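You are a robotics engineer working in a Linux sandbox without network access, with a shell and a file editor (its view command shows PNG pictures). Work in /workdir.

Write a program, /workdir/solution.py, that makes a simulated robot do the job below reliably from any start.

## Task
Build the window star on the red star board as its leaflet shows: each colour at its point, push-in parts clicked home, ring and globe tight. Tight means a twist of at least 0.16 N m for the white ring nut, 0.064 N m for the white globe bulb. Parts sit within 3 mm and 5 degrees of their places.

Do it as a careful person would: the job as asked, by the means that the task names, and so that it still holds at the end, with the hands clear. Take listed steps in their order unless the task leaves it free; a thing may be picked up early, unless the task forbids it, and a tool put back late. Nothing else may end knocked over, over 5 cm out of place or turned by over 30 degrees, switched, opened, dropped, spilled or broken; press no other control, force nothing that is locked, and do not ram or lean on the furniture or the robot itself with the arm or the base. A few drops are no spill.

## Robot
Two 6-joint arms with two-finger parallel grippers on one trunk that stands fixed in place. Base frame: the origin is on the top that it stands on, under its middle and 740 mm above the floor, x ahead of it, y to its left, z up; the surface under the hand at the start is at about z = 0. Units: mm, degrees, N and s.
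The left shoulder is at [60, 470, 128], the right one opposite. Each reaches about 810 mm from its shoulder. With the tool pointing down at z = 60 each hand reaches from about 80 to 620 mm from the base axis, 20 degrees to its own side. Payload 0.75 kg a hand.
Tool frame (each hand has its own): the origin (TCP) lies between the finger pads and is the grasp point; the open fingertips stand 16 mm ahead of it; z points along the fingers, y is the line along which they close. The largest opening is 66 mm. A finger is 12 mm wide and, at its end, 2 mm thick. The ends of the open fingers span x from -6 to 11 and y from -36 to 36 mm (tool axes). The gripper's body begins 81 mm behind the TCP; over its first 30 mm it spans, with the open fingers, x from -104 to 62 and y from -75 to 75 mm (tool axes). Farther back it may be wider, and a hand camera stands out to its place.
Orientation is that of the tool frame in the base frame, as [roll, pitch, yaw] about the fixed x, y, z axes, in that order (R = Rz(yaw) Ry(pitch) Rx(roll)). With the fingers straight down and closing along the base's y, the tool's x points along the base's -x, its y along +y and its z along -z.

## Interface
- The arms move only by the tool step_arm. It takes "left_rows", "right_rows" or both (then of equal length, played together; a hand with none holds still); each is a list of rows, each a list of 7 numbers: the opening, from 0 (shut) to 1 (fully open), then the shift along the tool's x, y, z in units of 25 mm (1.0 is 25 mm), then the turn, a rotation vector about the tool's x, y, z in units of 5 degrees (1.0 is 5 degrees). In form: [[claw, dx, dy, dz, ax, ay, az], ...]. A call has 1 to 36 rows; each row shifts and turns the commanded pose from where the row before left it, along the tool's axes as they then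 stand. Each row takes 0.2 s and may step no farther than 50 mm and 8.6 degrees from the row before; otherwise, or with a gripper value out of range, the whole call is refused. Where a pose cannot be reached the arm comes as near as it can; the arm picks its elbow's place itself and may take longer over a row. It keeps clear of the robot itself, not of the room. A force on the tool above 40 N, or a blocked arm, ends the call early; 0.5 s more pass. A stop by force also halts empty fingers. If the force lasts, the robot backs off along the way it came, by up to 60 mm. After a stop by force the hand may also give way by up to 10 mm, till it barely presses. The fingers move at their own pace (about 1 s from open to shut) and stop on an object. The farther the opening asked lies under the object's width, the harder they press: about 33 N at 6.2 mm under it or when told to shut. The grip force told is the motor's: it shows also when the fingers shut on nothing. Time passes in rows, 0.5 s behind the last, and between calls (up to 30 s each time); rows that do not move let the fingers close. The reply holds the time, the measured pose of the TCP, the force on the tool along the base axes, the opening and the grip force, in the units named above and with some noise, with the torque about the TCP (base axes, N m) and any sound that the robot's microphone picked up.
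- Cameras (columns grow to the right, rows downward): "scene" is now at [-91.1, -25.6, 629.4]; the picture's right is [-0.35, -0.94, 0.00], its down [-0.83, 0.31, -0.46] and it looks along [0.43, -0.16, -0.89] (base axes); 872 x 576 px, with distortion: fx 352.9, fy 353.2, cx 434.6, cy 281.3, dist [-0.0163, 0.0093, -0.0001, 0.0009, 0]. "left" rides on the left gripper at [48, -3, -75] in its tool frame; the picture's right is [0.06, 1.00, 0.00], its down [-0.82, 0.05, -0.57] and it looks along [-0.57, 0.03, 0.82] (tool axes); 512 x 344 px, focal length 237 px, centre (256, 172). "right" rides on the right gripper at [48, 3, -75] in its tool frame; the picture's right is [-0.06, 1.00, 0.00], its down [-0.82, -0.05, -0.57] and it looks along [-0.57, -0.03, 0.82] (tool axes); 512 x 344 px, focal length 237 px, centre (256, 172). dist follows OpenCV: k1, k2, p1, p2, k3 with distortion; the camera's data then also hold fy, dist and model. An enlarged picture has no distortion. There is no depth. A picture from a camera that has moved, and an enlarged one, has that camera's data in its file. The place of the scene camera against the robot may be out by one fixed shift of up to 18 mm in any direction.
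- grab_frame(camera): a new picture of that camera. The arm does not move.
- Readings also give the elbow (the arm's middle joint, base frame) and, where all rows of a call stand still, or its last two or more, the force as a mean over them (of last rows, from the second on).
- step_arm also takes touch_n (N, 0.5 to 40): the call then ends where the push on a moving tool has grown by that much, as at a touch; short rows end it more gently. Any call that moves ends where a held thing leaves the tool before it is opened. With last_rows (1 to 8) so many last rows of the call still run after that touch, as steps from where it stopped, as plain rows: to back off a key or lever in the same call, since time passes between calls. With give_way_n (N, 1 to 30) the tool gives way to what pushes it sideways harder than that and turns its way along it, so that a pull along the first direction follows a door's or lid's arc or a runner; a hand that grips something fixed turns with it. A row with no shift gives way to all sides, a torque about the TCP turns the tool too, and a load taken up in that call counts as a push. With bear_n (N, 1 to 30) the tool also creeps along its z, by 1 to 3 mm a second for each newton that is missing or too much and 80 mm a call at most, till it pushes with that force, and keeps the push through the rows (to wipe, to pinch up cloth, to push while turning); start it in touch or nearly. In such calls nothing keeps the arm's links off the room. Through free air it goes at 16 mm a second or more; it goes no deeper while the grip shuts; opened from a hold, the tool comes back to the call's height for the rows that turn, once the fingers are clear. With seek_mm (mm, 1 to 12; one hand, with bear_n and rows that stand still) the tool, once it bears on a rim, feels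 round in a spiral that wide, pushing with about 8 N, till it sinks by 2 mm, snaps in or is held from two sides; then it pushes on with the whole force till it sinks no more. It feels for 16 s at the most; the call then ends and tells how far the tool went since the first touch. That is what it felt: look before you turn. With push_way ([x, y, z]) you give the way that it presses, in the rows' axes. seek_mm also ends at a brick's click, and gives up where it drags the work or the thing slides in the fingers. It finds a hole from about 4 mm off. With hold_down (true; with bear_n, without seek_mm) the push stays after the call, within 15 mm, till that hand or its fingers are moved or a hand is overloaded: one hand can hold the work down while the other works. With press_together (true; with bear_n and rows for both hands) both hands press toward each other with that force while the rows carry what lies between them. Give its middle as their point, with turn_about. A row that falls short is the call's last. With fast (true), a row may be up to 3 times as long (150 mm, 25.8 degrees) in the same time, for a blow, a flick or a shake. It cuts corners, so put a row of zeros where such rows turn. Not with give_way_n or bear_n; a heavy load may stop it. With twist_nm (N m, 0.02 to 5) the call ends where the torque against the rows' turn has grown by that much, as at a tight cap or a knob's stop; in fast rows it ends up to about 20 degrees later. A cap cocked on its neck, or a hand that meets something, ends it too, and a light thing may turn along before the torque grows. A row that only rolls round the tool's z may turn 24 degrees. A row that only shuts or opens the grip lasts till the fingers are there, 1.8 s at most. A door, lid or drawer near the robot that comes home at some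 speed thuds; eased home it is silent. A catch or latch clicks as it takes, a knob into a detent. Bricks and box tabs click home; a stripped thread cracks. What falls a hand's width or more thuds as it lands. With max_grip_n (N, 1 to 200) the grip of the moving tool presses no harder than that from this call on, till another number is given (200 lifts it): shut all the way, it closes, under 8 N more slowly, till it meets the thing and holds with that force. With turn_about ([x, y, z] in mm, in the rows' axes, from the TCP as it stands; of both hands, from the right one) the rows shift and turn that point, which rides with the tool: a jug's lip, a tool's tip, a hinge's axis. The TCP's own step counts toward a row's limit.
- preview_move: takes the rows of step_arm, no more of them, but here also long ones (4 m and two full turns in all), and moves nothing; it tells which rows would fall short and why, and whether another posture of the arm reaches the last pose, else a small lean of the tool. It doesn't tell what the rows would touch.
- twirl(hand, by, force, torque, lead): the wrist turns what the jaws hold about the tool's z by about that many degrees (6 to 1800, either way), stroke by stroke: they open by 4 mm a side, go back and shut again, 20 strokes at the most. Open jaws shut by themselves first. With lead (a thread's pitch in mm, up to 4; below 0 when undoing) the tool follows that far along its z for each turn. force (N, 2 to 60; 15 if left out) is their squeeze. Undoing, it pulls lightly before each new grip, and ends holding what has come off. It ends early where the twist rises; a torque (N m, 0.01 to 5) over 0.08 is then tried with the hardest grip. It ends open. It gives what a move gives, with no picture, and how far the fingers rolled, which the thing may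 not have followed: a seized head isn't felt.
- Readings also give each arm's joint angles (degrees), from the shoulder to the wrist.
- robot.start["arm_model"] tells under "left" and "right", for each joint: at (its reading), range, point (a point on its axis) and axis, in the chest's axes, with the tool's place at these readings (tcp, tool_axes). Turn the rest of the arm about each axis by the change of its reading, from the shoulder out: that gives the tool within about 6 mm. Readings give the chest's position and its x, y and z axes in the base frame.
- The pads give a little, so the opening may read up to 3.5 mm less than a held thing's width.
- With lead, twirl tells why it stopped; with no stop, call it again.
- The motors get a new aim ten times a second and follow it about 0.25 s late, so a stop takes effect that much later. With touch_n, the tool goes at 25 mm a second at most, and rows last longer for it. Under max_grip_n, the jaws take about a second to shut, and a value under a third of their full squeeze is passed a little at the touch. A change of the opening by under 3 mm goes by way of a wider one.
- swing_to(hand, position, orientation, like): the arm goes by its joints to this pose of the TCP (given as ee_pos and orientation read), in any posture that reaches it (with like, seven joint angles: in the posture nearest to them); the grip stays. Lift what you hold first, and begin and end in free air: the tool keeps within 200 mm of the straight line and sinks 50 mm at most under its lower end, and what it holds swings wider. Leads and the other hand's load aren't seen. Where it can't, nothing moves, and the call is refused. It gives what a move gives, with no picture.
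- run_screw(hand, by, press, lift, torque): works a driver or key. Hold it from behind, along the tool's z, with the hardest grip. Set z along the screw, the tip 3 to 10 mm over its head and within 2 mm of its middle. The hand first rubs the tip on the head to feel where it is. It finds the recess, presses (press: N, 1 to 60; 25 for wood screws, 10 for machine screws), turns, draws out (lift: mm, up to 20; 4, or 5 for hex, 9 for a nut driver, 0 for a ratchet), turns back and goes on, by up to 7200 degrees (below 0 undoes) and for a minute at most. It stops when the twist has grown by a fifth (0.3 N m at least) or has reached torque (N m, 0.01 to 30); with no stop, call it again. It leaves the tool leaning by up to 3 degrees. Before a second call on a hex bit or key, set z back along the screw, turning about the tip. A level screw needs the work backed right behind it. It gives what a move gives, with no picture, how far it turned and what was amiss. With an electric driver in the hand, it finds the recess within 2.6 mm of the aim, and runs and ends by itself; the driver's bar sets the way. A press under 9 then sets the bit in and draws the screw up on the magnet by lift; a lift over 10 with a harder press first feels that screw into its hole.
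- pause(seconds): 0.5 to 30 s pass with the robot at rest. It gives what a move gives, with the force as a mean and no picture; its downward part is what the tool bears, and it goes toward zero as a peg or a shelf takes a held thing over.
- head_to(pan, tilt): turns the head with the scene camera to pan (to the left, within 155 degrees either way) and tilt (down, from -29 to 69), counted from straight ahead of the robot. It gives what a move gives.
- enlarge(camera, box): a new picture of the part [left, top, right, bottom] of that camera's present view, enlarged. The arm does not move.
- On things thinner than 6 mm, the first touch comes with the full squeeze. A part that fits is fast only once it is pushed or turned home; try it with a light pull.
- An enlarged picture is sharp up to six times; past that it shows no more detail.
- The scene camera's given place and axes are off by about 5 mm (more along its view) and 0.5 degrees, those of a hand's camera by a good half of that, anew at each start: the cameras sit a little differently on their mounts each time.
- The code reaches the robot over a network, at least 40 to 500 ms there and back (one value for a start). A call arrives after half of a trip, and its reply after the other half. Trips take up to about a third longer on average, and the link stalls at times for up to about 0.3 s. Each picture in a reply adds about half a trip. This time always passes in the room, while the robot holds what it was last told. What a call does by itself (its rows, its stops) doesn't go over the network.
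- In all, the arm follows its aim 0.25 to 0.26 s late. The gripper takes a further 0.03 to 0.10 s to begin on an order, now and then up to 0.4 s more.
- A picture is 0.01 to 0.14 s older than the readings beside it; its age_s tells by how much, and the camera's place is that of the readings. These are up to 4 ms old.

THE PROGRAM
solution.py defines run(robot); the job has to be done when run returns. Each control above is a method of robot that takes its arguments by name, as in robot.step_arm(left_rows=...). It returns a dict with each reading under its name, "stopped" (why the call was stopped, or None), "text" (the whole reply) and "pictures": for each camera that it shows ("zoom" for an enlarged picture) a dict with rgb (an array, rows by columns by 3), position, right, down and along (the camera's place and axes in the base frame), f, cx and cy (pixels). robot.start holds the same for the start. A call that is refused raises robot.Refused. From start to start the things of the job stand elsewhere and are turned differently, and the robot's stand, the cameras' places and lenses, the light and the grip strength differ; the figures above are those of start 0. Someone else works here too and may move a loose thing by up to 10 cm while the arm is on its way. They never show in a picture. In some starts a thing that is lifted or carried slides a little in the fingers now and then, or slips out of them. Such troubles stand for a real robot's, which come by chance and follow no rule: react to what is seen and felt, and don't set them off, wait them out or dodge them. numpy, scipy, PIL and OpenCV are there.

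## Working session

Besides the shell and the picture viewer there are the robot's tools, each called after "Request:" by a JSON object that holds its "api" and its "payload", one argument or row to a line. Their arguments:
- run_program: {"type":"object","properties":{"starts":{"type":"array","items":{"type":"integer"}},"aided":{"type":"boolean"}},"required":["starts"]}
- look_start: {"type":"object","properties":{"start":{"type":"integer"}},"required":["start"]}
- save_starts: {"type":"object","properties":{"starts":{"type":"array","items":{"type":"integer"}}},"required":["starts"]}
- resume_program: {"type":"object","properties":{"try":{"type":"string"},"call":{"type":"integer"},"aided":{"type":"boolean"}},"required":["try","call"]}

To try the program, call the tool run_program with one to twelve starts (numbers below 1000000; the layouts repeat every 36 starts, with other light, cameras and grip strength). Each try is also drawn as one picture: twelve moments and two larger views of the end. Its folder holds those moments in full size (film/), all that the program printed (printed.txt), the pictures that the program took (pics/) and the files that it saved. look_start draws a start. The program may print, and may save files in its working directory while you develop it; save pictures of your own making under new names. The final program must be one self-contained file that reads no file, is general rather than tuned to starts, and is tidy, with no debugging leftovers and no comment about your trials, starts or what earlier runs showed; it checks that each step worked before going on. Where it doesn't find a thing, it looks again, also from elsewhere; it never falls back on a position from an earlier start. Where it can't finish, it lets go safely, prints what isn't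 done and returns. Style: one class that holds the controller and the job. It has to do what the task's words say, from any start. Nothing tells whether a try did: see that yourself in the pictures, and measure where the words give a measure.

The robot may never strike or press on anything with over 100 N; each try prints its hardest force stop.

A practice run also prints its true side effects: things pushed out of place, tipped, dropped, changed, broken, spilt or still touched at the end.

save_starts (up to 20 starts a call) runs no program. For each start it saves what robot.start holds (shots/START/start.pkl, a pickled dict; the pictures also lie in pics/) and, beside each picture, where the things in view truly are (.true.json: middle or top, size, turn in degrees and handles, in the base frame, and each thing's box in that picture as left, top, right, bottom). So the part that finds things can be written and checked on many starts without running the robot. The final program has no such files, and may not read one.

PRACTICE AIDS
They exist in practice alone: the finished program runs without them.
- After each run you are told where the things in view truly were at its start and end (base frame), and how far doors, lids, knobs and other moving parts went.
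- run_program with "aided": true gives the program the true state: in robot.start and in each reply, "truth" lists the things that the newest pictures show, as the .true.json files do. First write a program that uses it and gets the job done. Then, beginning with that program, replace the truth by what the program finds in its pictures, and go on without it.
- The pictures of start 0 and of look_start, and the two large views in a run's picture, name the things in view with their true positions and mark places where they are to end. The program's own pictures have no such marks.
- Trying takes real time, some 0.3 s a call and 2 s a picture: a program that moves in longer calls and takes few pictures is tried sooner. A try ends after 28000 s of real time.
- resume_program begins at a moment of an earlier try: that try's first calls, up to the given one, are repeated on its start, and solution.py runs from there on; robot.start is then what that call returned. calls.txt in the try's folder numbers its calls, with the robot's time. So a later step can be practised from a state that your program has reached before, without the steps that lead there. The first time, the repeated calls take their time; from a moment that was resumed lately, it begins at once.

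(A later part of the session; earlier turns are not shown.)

```bash
cd /workdir && ls -la . src exp && cat mk.sh && wc -l src/*.py
```

```text
.:
total 220
drwxr-xr-x 10 agent agent  4096 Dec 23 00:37 .
drwxr-xr-x 22 root  root   4096 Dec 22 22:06 ..
drwxr-xr-x  2 agent agent  4096 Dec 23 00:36 data
-rw-r--r--  1 agent agent  5524 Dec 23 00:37 dev.py
drwxr-xr-x  2 agent agent  4096 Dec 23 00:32 exp
-rwxr-xr-x  1 agent agent   120 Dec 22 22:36 mk.sh
drwxr-xr-x  2 agent agent  4096 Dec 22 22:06 pics
drwxr-xr-x 46 agent agent  4096 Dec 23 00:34 runs
drwxr-xr-x 20 agent agent  4096 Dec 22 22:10 shots
-rw-r--r--  1 agent agent 76207 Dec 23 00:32 solution.py
drwxr-xr-x  2 agent agent  4096 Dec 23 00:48 src
-rw-r--r--  1 agent agent 86735 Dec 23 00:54 star.py
drwxr-xr-x  3 agent agent  4096 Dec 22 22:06 start0
drwxr-xr-x  2 agent agent  4096 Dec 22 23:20 tmp

exp:
total 116
drwxr-xr-x  2 agent agent 4096 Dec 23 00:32 .
drwxr-xr-x 10 agent agent 4096 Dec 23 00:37 ..
-rw-r--r--  1 agent agent 2369 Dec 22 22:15 base.py
-rw-r--r--  1 agent agent 3087 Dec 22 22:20 cal1.py
-rw-r--r--  1 agent agent 2246 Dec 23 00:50 det1.py
-rw-r--r--  1 agent agent 2670 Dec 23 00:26 devtail.py
-rw-r--r--  1 agent agent 1582 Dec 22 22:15 e1.py
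-rw-r--r--  1 agent agent 1674 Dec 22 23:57 e10.py
-rw-r--r--  1 agent agent 2090 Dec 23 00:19 e11.py
-rw-r--r--  1 agent agent  758 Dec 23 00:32 e12.py
-rw-r--r--  1 agent agent  925 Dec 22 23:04 e2.py
-rw-r--r--  1 agent agent 1833 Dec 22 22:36 e3.py
-rw-r--r--  1 agent agent 2036 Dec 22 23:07 e4.py
-rw-r--r--  1 agent agent 1353 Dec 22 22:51 e5.py
-rw-r--r--  1 agent agent 5813 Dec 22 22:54 e6.py
-rw-r--r--  1 agent agent  486 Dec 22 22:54 e6a.py
-rw-r--r--  1 agent agent 1305 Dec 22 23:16 e7.py
-rw-r--r--  1 agent agent 2484 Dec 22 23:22 e8.py
-rw-r--r--  1 agent agent 1626 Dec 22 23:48 e9.py
-rw-r--r--  1 agent agent 2120 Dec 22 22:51 fing.py
-rw-r--r--  1 agent agent 3954 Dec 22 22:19 fit1.py
-rw-r--r--  1 agent agent 1085 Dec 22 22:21 geo1.py
-rw-r--r--  1 agent agent 1577 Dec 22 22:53 geo2.py
-rw-r--r--  1 agent agent  648 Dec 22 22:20 kin.py
-rw-r--r--  1 agent agent  594 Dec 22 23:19 prof.py
-rw-r--r--  1 agent agent 1973 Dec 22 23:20 prof2.py
-rw-r--r--  1 agent agent  846 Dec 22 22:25 stiff.py
-rw-r--r--  1 agent agent 1595 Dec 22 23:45 stiff2.py

src:
total 108
drwxr-xr-x  2 agent agent  4096 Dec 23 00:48 .
drwxr-xr-x 10 agent agent  4096 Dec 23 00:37 ..
-rw-r--r--  1 agent agent  8905 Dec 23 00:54 a_head.py
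-rw-r--r--  1 agent agent  5882 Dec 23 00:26 b_shapes.py
-rw-r--r--  1 agent agent  8661 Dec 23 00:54 c_kit.py
-rw-r--r--  1 agent agent 10608 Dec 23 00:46 d_fit.py
-rw-r--r--  1 agent agent 12848 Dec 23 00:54 f_plan.py
-rw-r--r--  1 agent agent 11502 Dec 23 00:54 fb_find.py
-rw-r--r--  1 agent agent 18063 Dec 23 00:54 g_control.py
-rw-r--r--  1 agent agent  7596 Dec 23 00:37 h_job.py
#!/bin/bash
cd /workdir; cat src/*.py exp/devtail.py > star.py; if [ -n "$1" ]; then cat star.py "$@" > solution.py; fi
  226 src/a_head.py
  114 src/b_shapes.py
  155 src/c_kit.py
  218 src/d_fit.py
  262 src/f_plan.py
  201 src/fb_find.py
  339 src/g_control.py
  142 src/h_job.py
 1657 total
```

```bash
cd /workdir && cat src/a_head.py src/b_shapes.py
```

```text
"""Builds the window star on the red star board.

The head camera finds the board and the parts. Each arm is then calibrated against the board with
its hand camera. Every part is looked at before it is gripped, measured in the fingers, set on its
place and looked at again. Lengths are in mm, angles in degrees, poses are 4 x 4 matrices.
"""
import functools
import itertools
import math
from collections import Counter

import cv2
import numpy as np
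from scipy.ndimage import gaussian_filter1d

cv2.setNumThreads(1)

X, Y, Z = np.eye(3)

# ---------------------------------------------------------------- poses


def unit(vector):
    vector = np.asarray(vector, float)
    return vector / (np.linalg.norm(vector, axis=-1, keepdims=True) + 1e-12)


def turn(vector):
    """The rotation matrix of a rotation vector."""
    return cv2.Rodrigues(np.radians(np.asarray(vector, float)))[0]


def turn_of(rotation):
    """The rotation vector of a rotation matrix."""
    return np.degrees(cv2.Rodrigues(np.ascontiguousarray(rotation[:3, :3]))[0].ravel())


def pose_of(position=(0, 0, 0), rotation=np.eye(3)):
    pose = np.eye(4)
    pose[:3, :3], pose[:3, 3] = rotation, position
    return pose


def inverse(pose):
    return pose_of(-pose[:3, :3].T @ pose[:3, 3], pose[:3, :3].T)


def carry(pose, points):
    return np.asarray(points, float) @ pose[:3, :3].T + pose[:3, 3]


def shifted(pose, shift):
    return pose_of(pose[:3, 3] + shift, pose[:3, :3])


def moved(pose, step):
    """The pose shifted by step[:3] and turned about its own origin by step[3:], in outer axes."""
    return pose_of(pose[:3, 3] + step[:3], turn(step[3:]) @ pose[:3, :3])


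def step_between(start, end):
    return np.r_[end[:3, 3] - start[:3, 3], turn_of(end[:3, :3] @ start[:3, :3].T)]


def angle_between(first, second):
    return math.degrees(math.acos(np.clip(unit(first) @ unit(second), -1, 1)))


def lean(first, second):
    """The smallest rotation that takes one direction to another."""
    axis = np.cross(first, second)
    if np.linalg.norm(axis) < 1e-9:
        axis = np.cross(first, X if abs(first[0]) < 0.9 else Y)
    return turn(unit(axis) * angle_between(first, second))


def axis_pose(centre, axis):
    """A pose with its z along this axis and its y level."""
    return pose_of(centre, turn(Z * bearing(axis)) @ turn(Y * angle_between(Z, axis)))


def heading(degrees):
    return np.array([math.cos(math.radians(degrees)), math.sin(math.radians(degrees)), 0.0])


def bearing(vector):
    return math.degrees(math.atan2(vector[1], vector[0]))


def wrapped(degrees, period=360):
    return (degrees + period / 2) % period - period / 2


# ---------------------------------------------------------------- arms

SIDE = {"right": 1, "left": -1}
DOWN = np.diag([-1.0, 1.0, -1.0])
FULL_OPENING = 66.0
CAMERA_MOUNT = np.array([47.6, 2.8, -75.5])
# The fingers touch at their tips first. Gripped there at this tilt, a part's axis points at the camera.
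PINCH = np.array([3.7, 0.0, 13.0])
CAMERA_TILT = -26.0
# A joint rests short of its aim by its slack, give or take its friction.
USUAL_SLACK = np.array([0.0, -0.7, 0.2, 0.2, -0.4, 0.0])
FRICTION = np.array([0.17, 0.7, 0.38, 0.0, 0.0, 0.1])
# N m for each degree that a joint stands off its aim.
STIFFNESS = np.array([0.75, 3.0, 3.0, 0.18, 0.65, 0.18])
# Six joint offsets, three sags, the shift of the arm's base, the shift and the turn of its camera.
ERROR_DOUBT = np.array([1, 0.4, 0.4, 2, 2, 3, 0.5, 0.5, 0.5, 12, 12, 3, 3, 3, 3, 0.3, 0.3, 0.3])


def arm_geometry(start, hand):
    """Link lengths and joint ranges, taken from the robot's own model."""
    model = start["arm_model"][hand]
    points = np.array(model["point"]) + np.round(start["chest position"])
    shoulder, elbow, wrist = points[1], points[3], points[5]
    outward = heading(SIDE[hand] * model["at"][0])
    upper = elbow - shoulder
    return {
        "side": SIDE[hand],
        "shoulder": shoulder,
        "upper": np.linalg.norm(upper),
        "crook": math.degrees(math.atan2(upper @ outward, upper[2])) - model["at"][1],
        "fore": np.linalg.norm(wrist - elbow),
        "hand": np.linalg.norm(np.array(model["tcp"]) - model["point"][5]),
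        "range": np.delete(np.array(model["range"]), 2, axis=0),
    }


def forward(arm, joints):
    """The tool's pose at these joint angles."""
    waist = turn(Z * arm["side"] * joints[0])
    elbow = arm["shoulder"] + waist @ turn(Y * (joints[1] + arm["crook"])) @ Z * arm["upper"]
    fore = waist @ turn(Y * (joints[1] + joints[2]))
    tool = fore @ turn(Z * arm["side"] * joints[3]) @ turn(Y * joints[4]) @ turn(Z * arm["side"] * joints[5])
    return pose_of(elbow + fore[:, 2] * arm["fore"] + tool[:, 2] * arm["hand"], tool)


def backward(arm, tool):
    """The joint angles, elbow up, for a pose of the tool; None beyond the arm's length."""
    wrist = tool[:3, 3] - tool[:3, 2] * arm["hand"] - arm["shoulder"]
    out, upper, fore = math.hypot(wrist[0], wrist[1]), arm["upper"], arm["fore"]
    cosine = (out ** 2 + wrist[2] ** 2 - upper ** 2 - fore ** 2) / (2 * upper * fore)
    if abs(cosine) >= 1:
        return None
    bend = math.acos(cosine)
    rise = math.atan2(out, wrist[2]) - math.atan2(fore * math.sin(bend), upper + fore * cosine)
    waist = bearing(wrist)
    rest = (turn(Z * waist) @ turn(Y * math.degrees(rise + bend))).T @ tool[:3, :3]
    return np.array([
        arm["side"] * waist,
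        math.degrees(rise) - arm["crook"],
        math.degrees(bend) + arm["crook"],
        arm["side"] * bearing(rest[:, 2]),
        math.degrees(math.acos(np.clip(rest[2, 2], -1, 1))),
        arm["side"] * math.degrees(math.atan2(rest[2, 1], -rest[2, 0])),
    ])


def new_arm(start, hand):
    """An arm with its calibration (`errors`), its last reading and the pose that it was last told (`aim`)."""
    arm, read = arm_geometry(start, hand), read_pose(start, hand)
    camera = picture_pose(start["pictures"][hand])
    mount = pose_of(CAMERA_MOUNT * [1, SIDE[hand], 1], read[:3, :3].T @ camera[:3, :3])
    arm.update(read=read, mount=mount, camera_shift=(camera - read @ mount)[:3, 3], errors=np.zeros(len(ERROR_DOUBT)),
               picture=start["pictures"][hand], sightings=[], drags=[], slack=USUAL_SLACK.copy(), lead=np.zeros(6), opening=FULL_OPENING, part=None, held=None)
    arm["aim"] = forward(arm, backward(arm, read) + USUAL_SLACK)
    return arm


def read_pose(reading, hand):
    roll, pitch, yaw = reading[f"{hand}_orientation"]
    return pose_of(reading[f"{hand}_ee_pos"], turn(Z * yaw) @ turn(Y * pitch) @ turn(X * roll))


def joint_errors(joints, errors):
    """What the joints truly stand beyond their readings: fixed offsets and sag under the arm's weight."""
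    upper, fore, hand = np.sin(np.radians([joints[1], joints[1] + joints[2], joints[1] + joints[2] + joints[4]]))
    return errors[:6] + [0, errors[6] * upper, errors[7] * (fore - 1), 0, errors[8] * hand, 0]


def tool_at(arm, joints, errors=None):
    """Where the tool truly is when the joints read so."""
    errors = arm["errors"] if errors is None else errors
    return shifted(forward(arm, joints + joint_errors(joints, errors)), errors[9:12])


def joints_for(arm, tool):
    """What the joints read when the tool truly is there; None out of reach."""
    joints = backward(arm, shifted(tool, -arm["errors"][9:12]))
    if joints is None:
        return None
    return joints - joint_errors(joints - arm["errors"][:6], arm["errors"])


def give(arm, joints):
    """How far each joint is aimed ahead for one newton of push straight down."""
    height = forward(arm, joints)[2, 3]
    drops = np.array([height - forward(arm, joints + step)[2, 3] for step in 0.1 * np.eye(6)])
    return np.degrees(drops * 10) / 1000 / STIFFNESS


def true_mount(arm, errors=None):
    return moved(arm["mount"], (arm["errors"] if errors is None else errors)[12:])


def calibrate(arm, board):
    """Fits the arm's errors to all that its camera has seen of the board and of its own fingers."""
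    def miss(sighting, errors):
        seen = true_mount(arm, errors) @ sighting["seen"]
        if sighting["joints"] is None:
            return step_between(np.eye(4), seen)
        return step_between(board, tool_at(arm, sighting["joints"], errors) @ seen)

    errors = arm["errors"]
    stiffness, pull = np.diag(ERROR_DOUBT ** -2), -errors * ERROR_DOUBT ** -2
    for sighting in arm["sightings"]:
        now = miss(sighting, errors)
        if "jacobian" not in sighting or len(arm["sightings"]) < 12:
            sighting["jacobian"] = np.array([(miss(sighting, errors + step) - now) * 10
                                             for step in 0.1 * np.eye(len(errors))]).T
        weighted = sighting["jacobian"].T @ sighting["weight"]
        stiffness, pull = stiffness + weighted @ sighting["jacobian"], pull - weighted @ now
    arm["errors"] = errors + np.linalg.solve(stiffness, pull)


# ---------------------------------------------------------------- shapes


def lathe(profile, paint, centre, grooves=(), spacing=2.0):
    """A solid of revolution about z.

    profile runs anticlockwise round its cross-section as (radius, height); paint lists
    (up to this height, colour), grooves the (radius, height) of lines round it. The shape's
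    origin lies at the height `centre`.
    """
    corners = np.array(profile, float) - [0, centre]
    sides = np.roll(corners, -1, axis=0) - corners
    normals = unit(np.c_[sides[:, 1], -sides[:, 0]])
    flanks, rims, bends = [], [], []
    for index, (corner, side, normal) in enumerate(zip(corners, sides, normals)):
        count = max(1, round(np.linalg.norm(side) / spacing))
        if abs(normal[0]) > 0.05 and corner[0] + side[0] / 2 > 0:
            flanks += [[*(corner + side * (k + 0.5) / count), *normal] for k in range(count)]
        if corner[0] > 1:
            count = int(np.clip(math.tau * corner[0] / spacing, 16, 48))
            (rims if normal @ normals[index - 1] < 0.8 else bends).extend(
                [*corner, *unit(normal + normals[index - 1]), math.tau * k / count, *normal, *normals[index - 1]]
                for k in range(count))
    rims += [[radius, height - centre, 1, 0, math.tau * k / 16, 1, 0, 1, 0] for radius, height in grooves for k in range(16)]
    section = np.zeros((640, 320), np.uint8)
    both_halves = [np.round((corners * [way, 1] + [32, 64]) * 5).astype(np.int32) for way in (1, -1)]
    for half in both_halves:
        cv2.fillPoly(section, [half], 1)
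    low, high, balls = corners[:, 1].min(), corners[:, 1].max(), []
    levels = np.linspace(low, high, math.ceil((high - low) / 8) + 1)
    for bottom, top in zip(levels, levels[1:]):
        slab = section[round((bottom + 64.3) * 5):round((top + 63.7) * 5)]
        radius, middle = np.flatnonzero(slab.any(axis=0))[-1] / 5 - 32, (bottom + top) / 2
        count = 1 if radius < 5 else math.ceil(radius)
        balls += [(*(heading(360 * k / count) * max(radius - 4.5, 0) + Z * middle), min(radius + 0.5, 5.2))
                  for k in range(count)]
    return {
        "balls": np.array(balls),
        "hull": np.array([heading(angle) * radius + Z * height for angle in range(0, 360, 30)
                          for radius, height in cv2.convexHull(corners.astype(np.float32))[:, 0]]),
        "flanks": np.array(flanks),
        "rims": np.array(rims)[:, :5],
        "bends": np.reshape(bends, (-1, 9)),
        "section": cv2.erode(section, np.ones((3, 3)))[:, 160:].astype(bool),
        "paint": [(top - centre, colour) for top, colour in paint],
        "low": low,
        "high": high,
        "radius": corners[:, 0].max(),
    }


def lathe_outline(shape, eye):
    """The edges of a solid of revolution that an eye sees: points, tangents, normals, colours."""
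    radius, height, out, up = shape["flanks"].T
    cosine = (out * radius - up * (eye[2] - height)) / (out * max(math.hypot(eye[0], eye[1]), 1e-6))
    grazed = np.abs(cosine) < 0.98
    flanks, spread = shape["flanks"][grazed], np.arccos(cosine[grazed])
    towards = math.atan2(eye[1], eye[0])
    bends = shape["bends"]
    sight = np.c_[eye[0] * np.cos(bends[:, 4]) + eye[1] * np.sin(bends[:, 4]) - bends[:, 0], eye[2] - bends[:, 1]]
    bends = bends[(sight * bends[:, 5:7]).sum(axis=1) * (sight * bends[:, 7:]).sum(axis=1) < 0, :5]
    radius, height, out, up, angle = np.r_[np.c_[flanks, towards + spread], np.c_[flanks, towards - spread],
                                           shape["rims"], bends].T
    radial = np.c_[np.cos(angle), np.sin(angle), 0 * angle]
    points = radial * radius[:, None] + Z * height[:, None]
    normals = radial * out[:, None] + Z * up[:, None]
    rays = unit(eye - points)
    tangents = np.cross(Z, radial)
    tangents[:2 * len(flanks)] = np.cross(normals, rays)[:2 * len(flanks)]
    steps = np.r_[0.6:6:0.6, 6:60:1.5]
    probes = (points + 0.25 * normals)[:, None] + rays[:, None] * np.r_[steps, -steps][None, :, None]
    solid = shape["section"][np.clip((probes[..., 2] + 64) * 5 + 0.5, 0, 639).astype(int),
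                             np.clip(np.hypot(probes[..., 0], probes[..., 1]) * 5 + 0.5, 0, 159).astype(int)]
    seen = ~solid[:, :len(steps)].any(axis=1)
    tops, names = zip(*shape["paint"])
    colours = np.array(names, "U8")[np.minimum(np.searchsorted(tops, height), len(tops) - 1)]
    colours[solid[:, len(steps):].any(axis=1)] = "inner"
    return points[seen], tangents[seen], normals[seen], colours[seen]


def border(corners, height, colour, spacing, margin=5.0):
    """Edge samples round a level polygon whose corners run anticlockwise."""
    corners = np.c_[np.array(corners, float)[:, :2], np.full(len(corners), height)]
    samples = []
    for start, end in zip(corners, np.roll(corners, -1, axis=0)):
        length, along = np.linalg.norm(end - start), unit(end - start)
        for distance in np.linspace(margin, length - margin, max(2, int(length / spacing))):
            samples.append((start + along * distance, along, np.cross(along, Z), colour))
    return samples


def ring(centre, radius, colour, count, outward=1):
    """Edge samples round a level circle; the colour lies against the outward direction."""
    rays = [heading(360 * k / count) for k in range(count)]
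    return [(centre + ray * radius, np.cross(Z, ray), ray * outward, colour) for ray in rays]


def drawing(samples):
    """A shape given by fixed edge samples."""
    return {"edges": tuple(np.array(column) for column in zip(*samples))}


def outline(shape, eye):
    return shape["edges"] if "edges" in shape else lathe_outline(shape, eye)


def star_corners(outer, inner):
    return [heading(36 * k) * (inner if k % 2 else outer) for k in range(10)]


def box_corners(left, right, near, far):
    return [(near, right), (far, right), (far, left), (near, left)]
```

```bash
cd /workdir && cat src/c_kit.py src/d_fit.py
```

```text
# ---------------------------------------------------------------- the kit
# The board's frame has its origin on the table under the centre pin and its x towards the hanger.

MAT_TOP = 11.0
BOARD_TOP = 23.0
STAR_TOP = 40.0
MAT = box_corners(430, -450, -135.5, 161)
PINS = [heading(72 * k) * 72 for k in range(5)]
BOARD = drawing(border(star_corners(125, 62), BOARD_TOP, "board", 4))
BOARD_AND_MAT = drawing(border(star_corners(125, 62), BOARD_TOP, "board", 4) + border(MAT, MAT_TOP, "mat", 12))
TILTS = (0, 180, *(way * tilt for tilt in (15, 25, 35, 45, 55, 70, 90, 110, 125, 135, 145, 165) for way in (1, -1)))
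BULB_COLOURS = ("yellow", "red", "blue", "orange", "purple")


def arc(radius, height, first, last, count):
    return [(radius * math.cos(a), height + radius * math.sin(a)) for a in np.radians(np.linspace(first, last, count))]


def gold_star():
    """Its origin lies in the middle of its underside."""
    edges = border(star_corners(118, 58), 3, "gold", 4) + ring(Z * 16, 15, "any", 24, -1)
    for pin in PINS:
        edges += ring(pin + Z * 3, 9, "any", 12, -1)
    plate = [(*(point * share - Z * 1.5), 2.5) for point, *_ in border(star_corners(115, 56), 3, "gold", 12, 0)
             for share in ([1, 1, 1], [0.6, 0.6, 1])]
    collar = [(*(heading(30 * k) * 15 + Z * 10), 6.5) for k in range(12)]
    return {**drawing(edges), "balls": np.array(plate + collar), "hull": np.array(star_corners(60, 50)),
            "low": 0.0, "high": 16.0, "radius": 118.0}


SHAPES = {
    "star": gold_star(),
    "sleeve": lathe([(5.2, 0), (11, 0), (11, 14), (8, 14), (8, 38.7), (6.7, 40), (5.2, 40), (4.1, 38.9), (4.1, 26),
                     (0, 26), (0, 13), (4.1, 13), (4.1, 1.1)], [(40, "green")], 20),
    "holder": lathe([(7.9, 0), (18.9, 0), (18.9, 14), (13.9, 14), (13.9, 48.5), (12.5, 50), (7.9, 50), (6.7, 48.8),
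                     (6.7, 31), (0, 31), (0, 15), (6.7, 15), (6.7, 1.2)], [(50, "white")], 25),
    "nut": lathe([(14.4, 0), (22, 0), (22, 12), (14.4, 12)], [(12, "white")], 6),
    "globe": lathe([(0, 0), (4.3, 0), (6, 1.6), (6, 17), (7.2, 20), *arc(20, 40, -60, 90, 21)],
                   [(20.5, "any"), (60, "white")], 30, [(6, height) for height in (4, 6.7, 9.4, 12.1, 14.8)]),
    "cup": lathe([(8.7, 0), (16, 0), (18.4, 3.5), (18.4, 14), (17, 14), (17, 4), (8.7, 1.2)], [(14, "any")], 7),
    "fuse": lathe([(0, 0), (3.2, 0), (3.2, 6), (2.9, 6), (2.9, 26), (3.2, 26), (3.2, 32), (0, 32)], [(32, "glass")], 16),
    **{colour: lathe([(0, 0), (3.3, 0), (3.3, 12), (7, 12), (7, 22), (6, 22), (8.2, 26), (9.3, 30), (9.4, 34),
                      (8.8, 39), (7.2, 44), (4.9, 49), (2, 53.3), (0, 54)], [(22.5, "green"), (54, colour)], 27)
       for colour in BULB_COLOURS},
}


def holding(width, opening, height, pinch=PINCH, blind=0, tilts=TILTS):
    """How a part is held: its width between the fingers, their opening before that, the height on the
    part and the point on the tool where they pinch, and how near to its axis the camera must not look."""
    return {"width": width, "opening": opening, "height": height, "pinch": np.array(pinch, float), "blind": blind,
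            "tilts": tilts}


HOLDS = {
    "fuse": holding(6.4, 22, 0, tilts=(90, -90, 70, -70, 110, -110)),
    "holder": holding(28, 44, -6.5, blind=20),
    "sleeve": holding(16, 32, -1.5, blind=20),
    "star": holding(42, 58, 10),
    "nut": holding(44, 60, -1, (1, 0, 13)),
    "cup": holding(37, 52, 1),
    "globe": holding(40, 56, 10, (1, 0, 10), blind=40),
    **{colour: holding(14, 34, -9.5, blind=35) for colour in BULB_COLOURS},
}


def mouth(*rings):
    """The top of a sleeve or of the holder, as circles of (radius, depth)."""
    return drawing([edge for radius, depth in rings for edge in ring(-Z * depth, radius, "any", 28)])


def step(kind, poses, entry, force, socket=None, twist=None, thread=0):
    """A place on the board: the part's poses there, how far it slides in, the push that this may take,
    the mouth that it goes into or over with its position, the twist that makes it tight and the length
    of its thread."""
    return {"kind": kind, "poses": poses, "entry": entry, "force": force, "socket": socket, "twist": twist, "thread": thread}


SLEEVE_MOUTHS = [(mouth((6.7, 0), (5.2, 0), (4.1, 1.1)), pin + Z * 63) for pin in PINS]
HOLDER_MOUTH = (mouth((12.5, 0), (7.9, 0), (6.7, 1.2)), Z * 73)
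LIGHT, FIRM = 5, 30
PITCH = 2.0
STEPS = [
    step("fuse", [axis_pose((-40, 0, 29.5), Y * way) for way in (1, -1)], 5, FIRM),
    step("holder", [pose_of(Z * 48)], 14, FIRM),
    *[step("sleeve", [pose_of(pin + Z * 43)], 12, FIRM) for pin in PINS],
    step("star", [pose_of(Z * 37)], 36, LIGHT),
    step("nut", [pose_of(Z * 65)], 14, LIGHT, HOLDER_MOUTH, 0.16, 6),
    *[step("cup", [pose_of(pin + Z * 48)], 22, LIGHT, socket) for pin, socket in zip(PINS, SLEEVE_MOUTHS)],
    *[step(colour, [pose_of(pin + Z * 78)], 12, FIRM, socket)
      for colour, pin, socket in zip(BULB_COLOURS, PINS, SLEEVE_MOUTHS)],
    step("globe", [pose_of(Z * 94)], 9, LIGHT, HOLDER_MOUTH, 0.064, 5),
]
NAMES = {"fuse": "glass fuse", "holder": "white lamp holder", "sleeve": "green lamp sleeve", "star": "gold star",
         "nut": "white ring nut", "cup": "silver reflector cup", "globe": "white globe bulb",
         **{colour: f"{colour} bulb" for colour in BULB_COLOURS}}
# Where the head camera looks for parts, and where a part may be put down for a new grip.
TILES = [*((x, y, 20) for y in (-410, -150, 110, 330) for x in (65, -165)), (240, -480, 20), (-350, -170, 20), (-350, 250, 20)]
SPOTS = [*((-195, y, 0) for y in (60, 0, 120, -60, -120, -180)), *((x, y, MAT_TOP) for y in (-210, -290, 290) for x in (30, -50))]


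def ramp(value, zero, one):
    return np.clip((value - zero) / (one - zero), 0, 1)


def colour_map(view, colour):
    """How much each pixel looks like a colour, from 0 to 1."""
    maps = view["maps"]
    if "chroma" not in maps:
        logs = np.log(cv2.GaussianBlur(view["rgb"], (0, 0), 0.8) + 4)
        maps["chroma"] = logs[..., 0] - logs[..., 1], logs[..., 2] - logs[..., 1], np.exp(logs.max(axis=2))
    if colour not in maps:
        red, blue, light = maps["chroma"]
        maps[colour] = {
            "mat": lambda: ramp(blue - red, 0.02, 0.22) * ramp(abs(red + blue + 0.07), 0.3, 0.15) * ramp(light, 35, 80),
            "board": lambda: ramp(red + blue, 0.02, 0.25) * ramp(blue, 0.3, 0.15) * ramp(light, 30, 110),
            "gold": lambda: ramp(blue + 1.3 * red, -0.3, -0.6) * ramp(red, 0.05, 0.15) * ramp(light, 25, 70),
            "green": lambda: ramp(red + 0.5 * blue, -0.17, -0.35) * ramp(red, 0.22, 0.1) * ramp(blue, 0.12, 0.0),
            "white": lambda: ramp(red - blue, -0.12, 0.05) * ramp(red - blue, 0.75, 0.5) * ramp(light, 50, 75)
            * ramp(red + blue, 0.2, 0.08),
            "yellow": lambda: ramp(blue + 1.3 * red, -0.4, -0.9) * ramp(red, 0.1, 0.18) * ramp(red, 0.58, 0.48),
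            "orange": lambda: ramp(red, 0.52, 0.68) * ramp(red, 1.2, 1.0) * ramp(blue, -0.5, -0.9),
            "red": lambda: ramp(red, 0.85, 1.2) * ramp(blue, -1.3, -1.0) * ramp(blue, 0.45, 0.25),
            "blue": lambda: ramp(blue, 0.22, 0.45) * ramp(red, 0.2, 0.0),
            "silver": lambda: glints(view) * ramp(red - blue, -0.25, -0.1) * ramp(red - blue, 0.65, 0.45),
            "glass": lambda: ramp(faded(view, red - blue), 0.04, 0.2) * ramp(light, 45, 70) * ramp(abs(red + blue), 0.5, 0.3)
            * ramp(red - blue, -0.25, -0.15),
            "purple": lambda: ramp(blue, 0.15, 0.4) * ramp(red, 0.05, 0.3),
        }[colour]().astype(np.float32)
    return maps[colour]


def glints(view):
    """Spots of a few mm that are paler than what lies round them, as on polished metal."""
    pale = np.log(cv2.GaussianBlur(view["rgb"], (0, 0), 0.7).min(axis=2) + 12)
    size = round(9 * scale_at(view, middle_of(view)))
    return ramp(cv2.morphologyEx(pale, cv2.MORPH_TOPHAT, np.ones((max(size, 3),) * 2)), 0.15, 0.55)


def faded(view, warmth):
    """How much greyer each pixel is than the wood round it."""
    size = 2 * round(9 * scale_at(view, middle_of(view))) + 3
    around = cv2.medianBlur(np.clip(warmth * 80 + 100, 0, 255).astype(np.uint8), min(size, 255)) / 80 - 1.25
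    return np.maximum(around, 0.75) - warmth


def white_balance(rgb):
    """The channel gains that give the mat its usual colour; None where too little of it shows."""
    red, green, blue = cv2.split(cv2.GaussianBlur(rgb, (0, 0), 1).astype(np.float32) + 4)
    mat = (blue > 1.15 * red) & (green > 1.05 * red) & (blue > green) & (blue < 1.45 * green) & (green > 40)
    if mat.sum() < 3000:
        return None
    return np.array([78, 96, 109]) / np.median(rgb[mat], axis=0)


# ---------------------------------------------------------------- pictures


def picture_pose(picture):
    axes = np.array([picture["right"], picture["down"], picture["along"]], float).T
    left, _, right = np.linalg.svd(axes)
    return pose_of(picture["position"], left @ right)


def make_view(picture, pose, balance=np.ones(3)):
    """A picture with its camera's pose; `cover` marks the pixels that are left out of fits."""
    return {
        "rgb": picture["rgb"].astype(np.float32) * np.asarray(balance, np.float32),
        "pose": pose,
        "f": picture["f"],
        "centre": np.array([picture["cx"], picture["cy"]]) - 0.5,
        "maps": {},
        "cover": np.zeros(picture["rgb"].shape[:2], np.uint8),
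    }


def project(view, points):
    seen = (np.asarray(points, float) - view["pose"][:3, 3]) @ view["pose"][:3, :3]
    return seen[..., :2] / np.maximum(seen[..., 2:], 1.0) * view["f"] + view["centre"]


def rays_of(view, pixels):
    flat = (np.asarray(pixels, float) - view["centre"]) / view["f"]
    return unit(np.concatenate([flat, np.ones_like(flat[..., :1])], axis=-1) @ view["pose"][:3, :3].T)


def on_level(view, pixels, height):
    rays, eye = rays_of(view, pixels), view["pose"][:3, 3]
    return eye + rays * (height - eye[2]) / np.minimum(rays[..., 2:], -1e-3)


def middle_of(view):
    return on_level(view, np.array(view["cover"].shape[::-1]) / 2, 15)


def scale_at(view, points):
    """Pixels to the mm."""
    return view["f"] / np.maximum((points - view["pose"][:3, 3]) @ view["pose"][:3, 2], 30)


def shrunk(view, factor):
    """The view at a lower resolution."""
    rgb = cv2.resize(view["rgb"], None, fx=factor, fy=factor, interpolation=cv2.INTER_AREA)
    cover = cv2.resize(view["cover"], rgb.shape[1::-1], interpolation=cv2.INTER_NEAREST)
    return dict(view, rgb=rgb, cover=cover, maps={}, f=view["f"] * factor, centre=(view["centre"] + 0.5) * factor - 0.5)


def cut(view, centre, radius, scale):
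    """A square of the view round a point, at so many pixels to the mm."""
    half = math.ceil(radius * scale_at(view, centre))
    corner = np.round(project(view, centre)) - half
    shift, size = np.c_[np.eye(2), -corner], (2 * half, 2 * half)
    square = dict(view, centre=view["centre"] - corner, cover=cv2.warpAffine(view["cover"], shift, size, borderValue=255),
                  rgb=cv2.warpAffine(view["rgb"], shift, size, flags=cv2.INTER_NEAREST, borderMode=cv2.BORDER_REPLICATE))
    return shrunk(square, scale / scale_at(view, centre))


def in_picture(view, pixels, margin=3):
    rows, columns = view["rgb"].shape[:2]
    return (pixels >= margin).all(axis=-1) & (pixels <= [columns - 1 - margin, rows - 1 - margin]).all(axis=-1)


def sample(image, pixels):
    """The image's values at a row or a grid of pixels."""
    grid = np.asarray(pixels, np.float32)
    values = cv2.remap(image, grid if grid.ndim == 3 else grid[None], None, cv2.INTER_LINEAR,
                       borderMode=cv2.BORDER_REPLICATE)
    return values if grid.ndim == 3 else values[0]


def across_edges(view, points, tangents, normals):
    """The directions in the picture that cross these edges outwards."""
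    pixels = project(view, points)
    across = unit(project(view, points + 0.1 * tangents) - pixels)[:, ::-1] * [-1, 1]
    across[((project(view, points + 0.1 * normals) - pixels) * across).sum(axis=1) < 0] *= -1
    return across


def find_edges(view, shape, pose, spread, by_colour):
    """Searches across the shape's outline for edges, about three spreads (mm) to either side."""
    eye = view["pose"][:3, 3]
    points, tangents, normals, colours = outline(shape, carry(inverse(pose), eye))
    points, tangents, normals = carry(pose, points), tangents @ pose[:3, :3].T, normals @ pose[:3, :3].T
    keep = in_picture(view, project(view, points)) & ((points - eye) @ view["pose"][:3, 2] > 20)
    if keep.any():
        keep &= sample(view["cover"], project(view, points)) == 0
    if keep.sum() < 3:
        return None
    points, tangents, normals, colours = points[keep], tangents[keep], normals[keep], colours[keep]
    pixels = project(view, points)
    across = across_edges(view, points, tangents, normals)
    along = across[:, ::-1] * [1, -1]

    seen = (points - eye) @ view["pose"][:3, :3]
    scale = view["f"] / seen[:, 2]
    gain = np.c_[across, -(across * seen[:, :2]).sum(axis=1) / seen[:, 2]] @ view["pose"][:3, :3].T * scale[:, None]
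    jacobian = np.c_[gain, np.radians(np.cross(points - pose[:3, 3], gain))]

    width = max(spread * np.median(scale), 1.0)
    offsets = np.linspace(-1, 1, 41) * (3 * width + 4)
    pitch = offsets[1] - offsets[0]
    grid = pixels[:, None] + across[:, None] * offsets[None, :, None]
    blur = max(0.8 / pitch, 0.8)
    strip = sum(sample(view["rgb"], grid + along[:, None] * shift) for shift in (-1.2, 0, 1.2)) / 3
    slope = gaussian_filter1d(strip, blur, axis=1, order=1) * blur
    strength = np.linalg.norm(slope, axis=2) / (12 + 0.15 * strip.mean(axis=(1, 2)))[:, None]
    for colour in set(colours) - {"inner", "any"}:
        chosen = colours == colour
        shade = sample(colour_map(view, colour), grid[chosen])
        if by_colour or colour == "glass":
            strength[chosen] = -5 * blur * gaussian_filter1d(shade, blur, axis=1, order=1)
        else:
            drop = -2.5 * 3 * blur * gaussian_filter1d(shade, 3 * blur, axis=1, order=1)
            strength[chosen] *= np.clip(0.3 + 2 * drop, 0.3, 1)
    strength = np.maximum(strength - 0.06, 0) * in_picture(view, grid, 1)
    strength *= cv2.dilate(sample(view["cover"], grid), np.ones((1, 5))) == 0

    before, peak, after = strength[:, :-2], strength[:, 1:-1], strength[:, 2:]
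    is_peak = (peak > before) & (peak >= after)
    places = offsets[1:-1] + pitch * 0.5 * (before - after) / np.minimum(before - 2 * peak + after, -1e-6) * is_peak
    power = peak ** 2 * is_peak
    quality = power / (power + 0.02 + 0.25 * power.max(axis=1, keepdims=True))
    return {"jacobian": jacobian, "places": places, "quality": quality, "width": width, "colours": colours,
            "pixels": pixels, "across": across, "scale": scale, "total": len(keep)}


def fit(views, shape, pose, doubt, spreads, prior=None):
    """Moves a shape until its outline lies on the edges in the views.

    doubt holds the standard deviations of the prior pose (shift, turn), spreads the falling
    search widths in mm. The result holds the pose, its information matrix, and the share and
    number of outline points that found an edge.
    """
    prior = pose if prior is None else prior
    stiffness = np.diag(np.asarray(doubt, float) ** -2) if np.ndim(doubt) == 1 else doubt
    for stage, spread in enumerate(spreads):
        found = [find_edges(view, shape, pose, spread, stage < len(spreads) - 2) for view in views]
        found = [edges for edges in found if edges is not None]
        if not found:
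            return {"pose": pose, "information": np.zeros((6, 6)), "share": 0.0, "count": 0.0}
        step = np.zeros(6)
        for narrowing in (1.0, 0.8, 0.6, 0.5):
            information, pull, matched = np.zeros((6, 6)), -stiffness @ step_between(prior, pose), []
            for edges in found:
                jacobian, width = edges["jacobian"], max(edges["width"] * narrowing, 0.7)
                misses = edges["places"] - (jacobian @ step)[:, None]
                weights = edges["quality"] / (1 + 0.5 * (misses / width) ** 2) ** 2
                best = np.arange(len(weights)), weights.argmax(axis=1)
                weight = weights[best] / width ** 2
                information += jacobian.T @ (jacobian * weight[:, None])
                pull += jacobian.T @ (weight * edges["places"][best])
                matched.append(np.minimum(weights[best] / 0.6, 1))
            step = np.linalg.solve(information + stiffness, pull)
        pose = moved(pose, step)
    matched = np.concatenate(matched)
    return {"pose": pose, "information": information, "share": matched.mean(), "count": matched.sum(),
            "matched": matched, "edges": found[0]}


def weight_of(found, floor):
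    """How much a fit counts: its information, but no surer than the standard deviations in floor."""
    covariance = 4 * np.linalg.inv(found["information"] + 1e-6 * np.eye(6)) + np.diag(np.square(floor))
    return np.linalg.inv(covariance)


def blobs(mask, smallest):
    """The pixels of each patch of a mask, the largest first."""
    count, labels, stats, _ = cv2.connectedComponentsWithStats(mask.astype(np.uint8))
    patches = []
    for label in sorted(range(1, count), key=lambda label: -stats[label, cv2.CC_STAT_AREA]):
        left, top, width, height, area = stats[label]
        if area >= smallest:
            patches.append(np.argwhere(labels[top:top + height, left:left + width] == label)[:, ::-1] + [left, top])
    return patches


def finger_corners(opening):
    """The outline of each finger as the hand's camera sees it, in the tool's frame."""
    corners = np.array([(-32.5, 8.7, -70), (-1.2, 0, 15.8), (8.6, 0, 15.8), (8.6, 2, 15.8), (15.9, 18.2, -21),
                        (15.9, 120, -21), (-32.5, 120, -70)])
    return [(corners + Y * opening / 2) * [1, side, 1] for side in (1, -1)]


def finger_drawing(opening):
    return drawing([(start + (end - start) * share, unit(end - start), X + Y, "any")
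                    for corners in finger_corners(opening)
                    for start, end in (corners[[1, 0]], corners[[1, 2]], corners[[3, 4]])
                    for share in np.linspace(0.15, 0.7, 10)])


def finger_cover(view, tool, opening):
    cover = np.zeros(view["rgb"].shape[:2], np.uint8)
    for corners in finger_corners(opening):
        pixels = np.round(project(view, carry(tool, corners))).astype(np.int32)
        cv2.fillPoly(cover, [pixels], 255)
        cv2.polylines(cover, [pixels], True, 255, round(view["f"] / 35))
    return cover


def cover_up(view, shape, pose, margin=0.0):
    """Leaves out of later fits all that a thing hides."""
    points = outline(shape, carry(inverse(pose), view["pose"][:3, 3]))[0]
    hull = cv2.convexHull(np.round(project(view, carry(pose, points))).astype(np.int32))
    if (pose[:3, 3] - view["pose"][:3, 3]) @ view["pose"][:3, 2] > 30:
        cv2.fillPoly(view["cover"], [hull], 255)
        cv2.polylines(view["cover"], [hull], True, 255, 1 + round(2 * margin * scale_at(view, pose[:3, 3])))


def spreads_for(kind):
    """The search widths for fitting a part from close by; fluted rims are matched loosely."""
    return [3, 2, 1.2, 0.8, 0.8] if kind in ("nut", "cup") else [3, 2, 1, 0.5, 0.35]
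```

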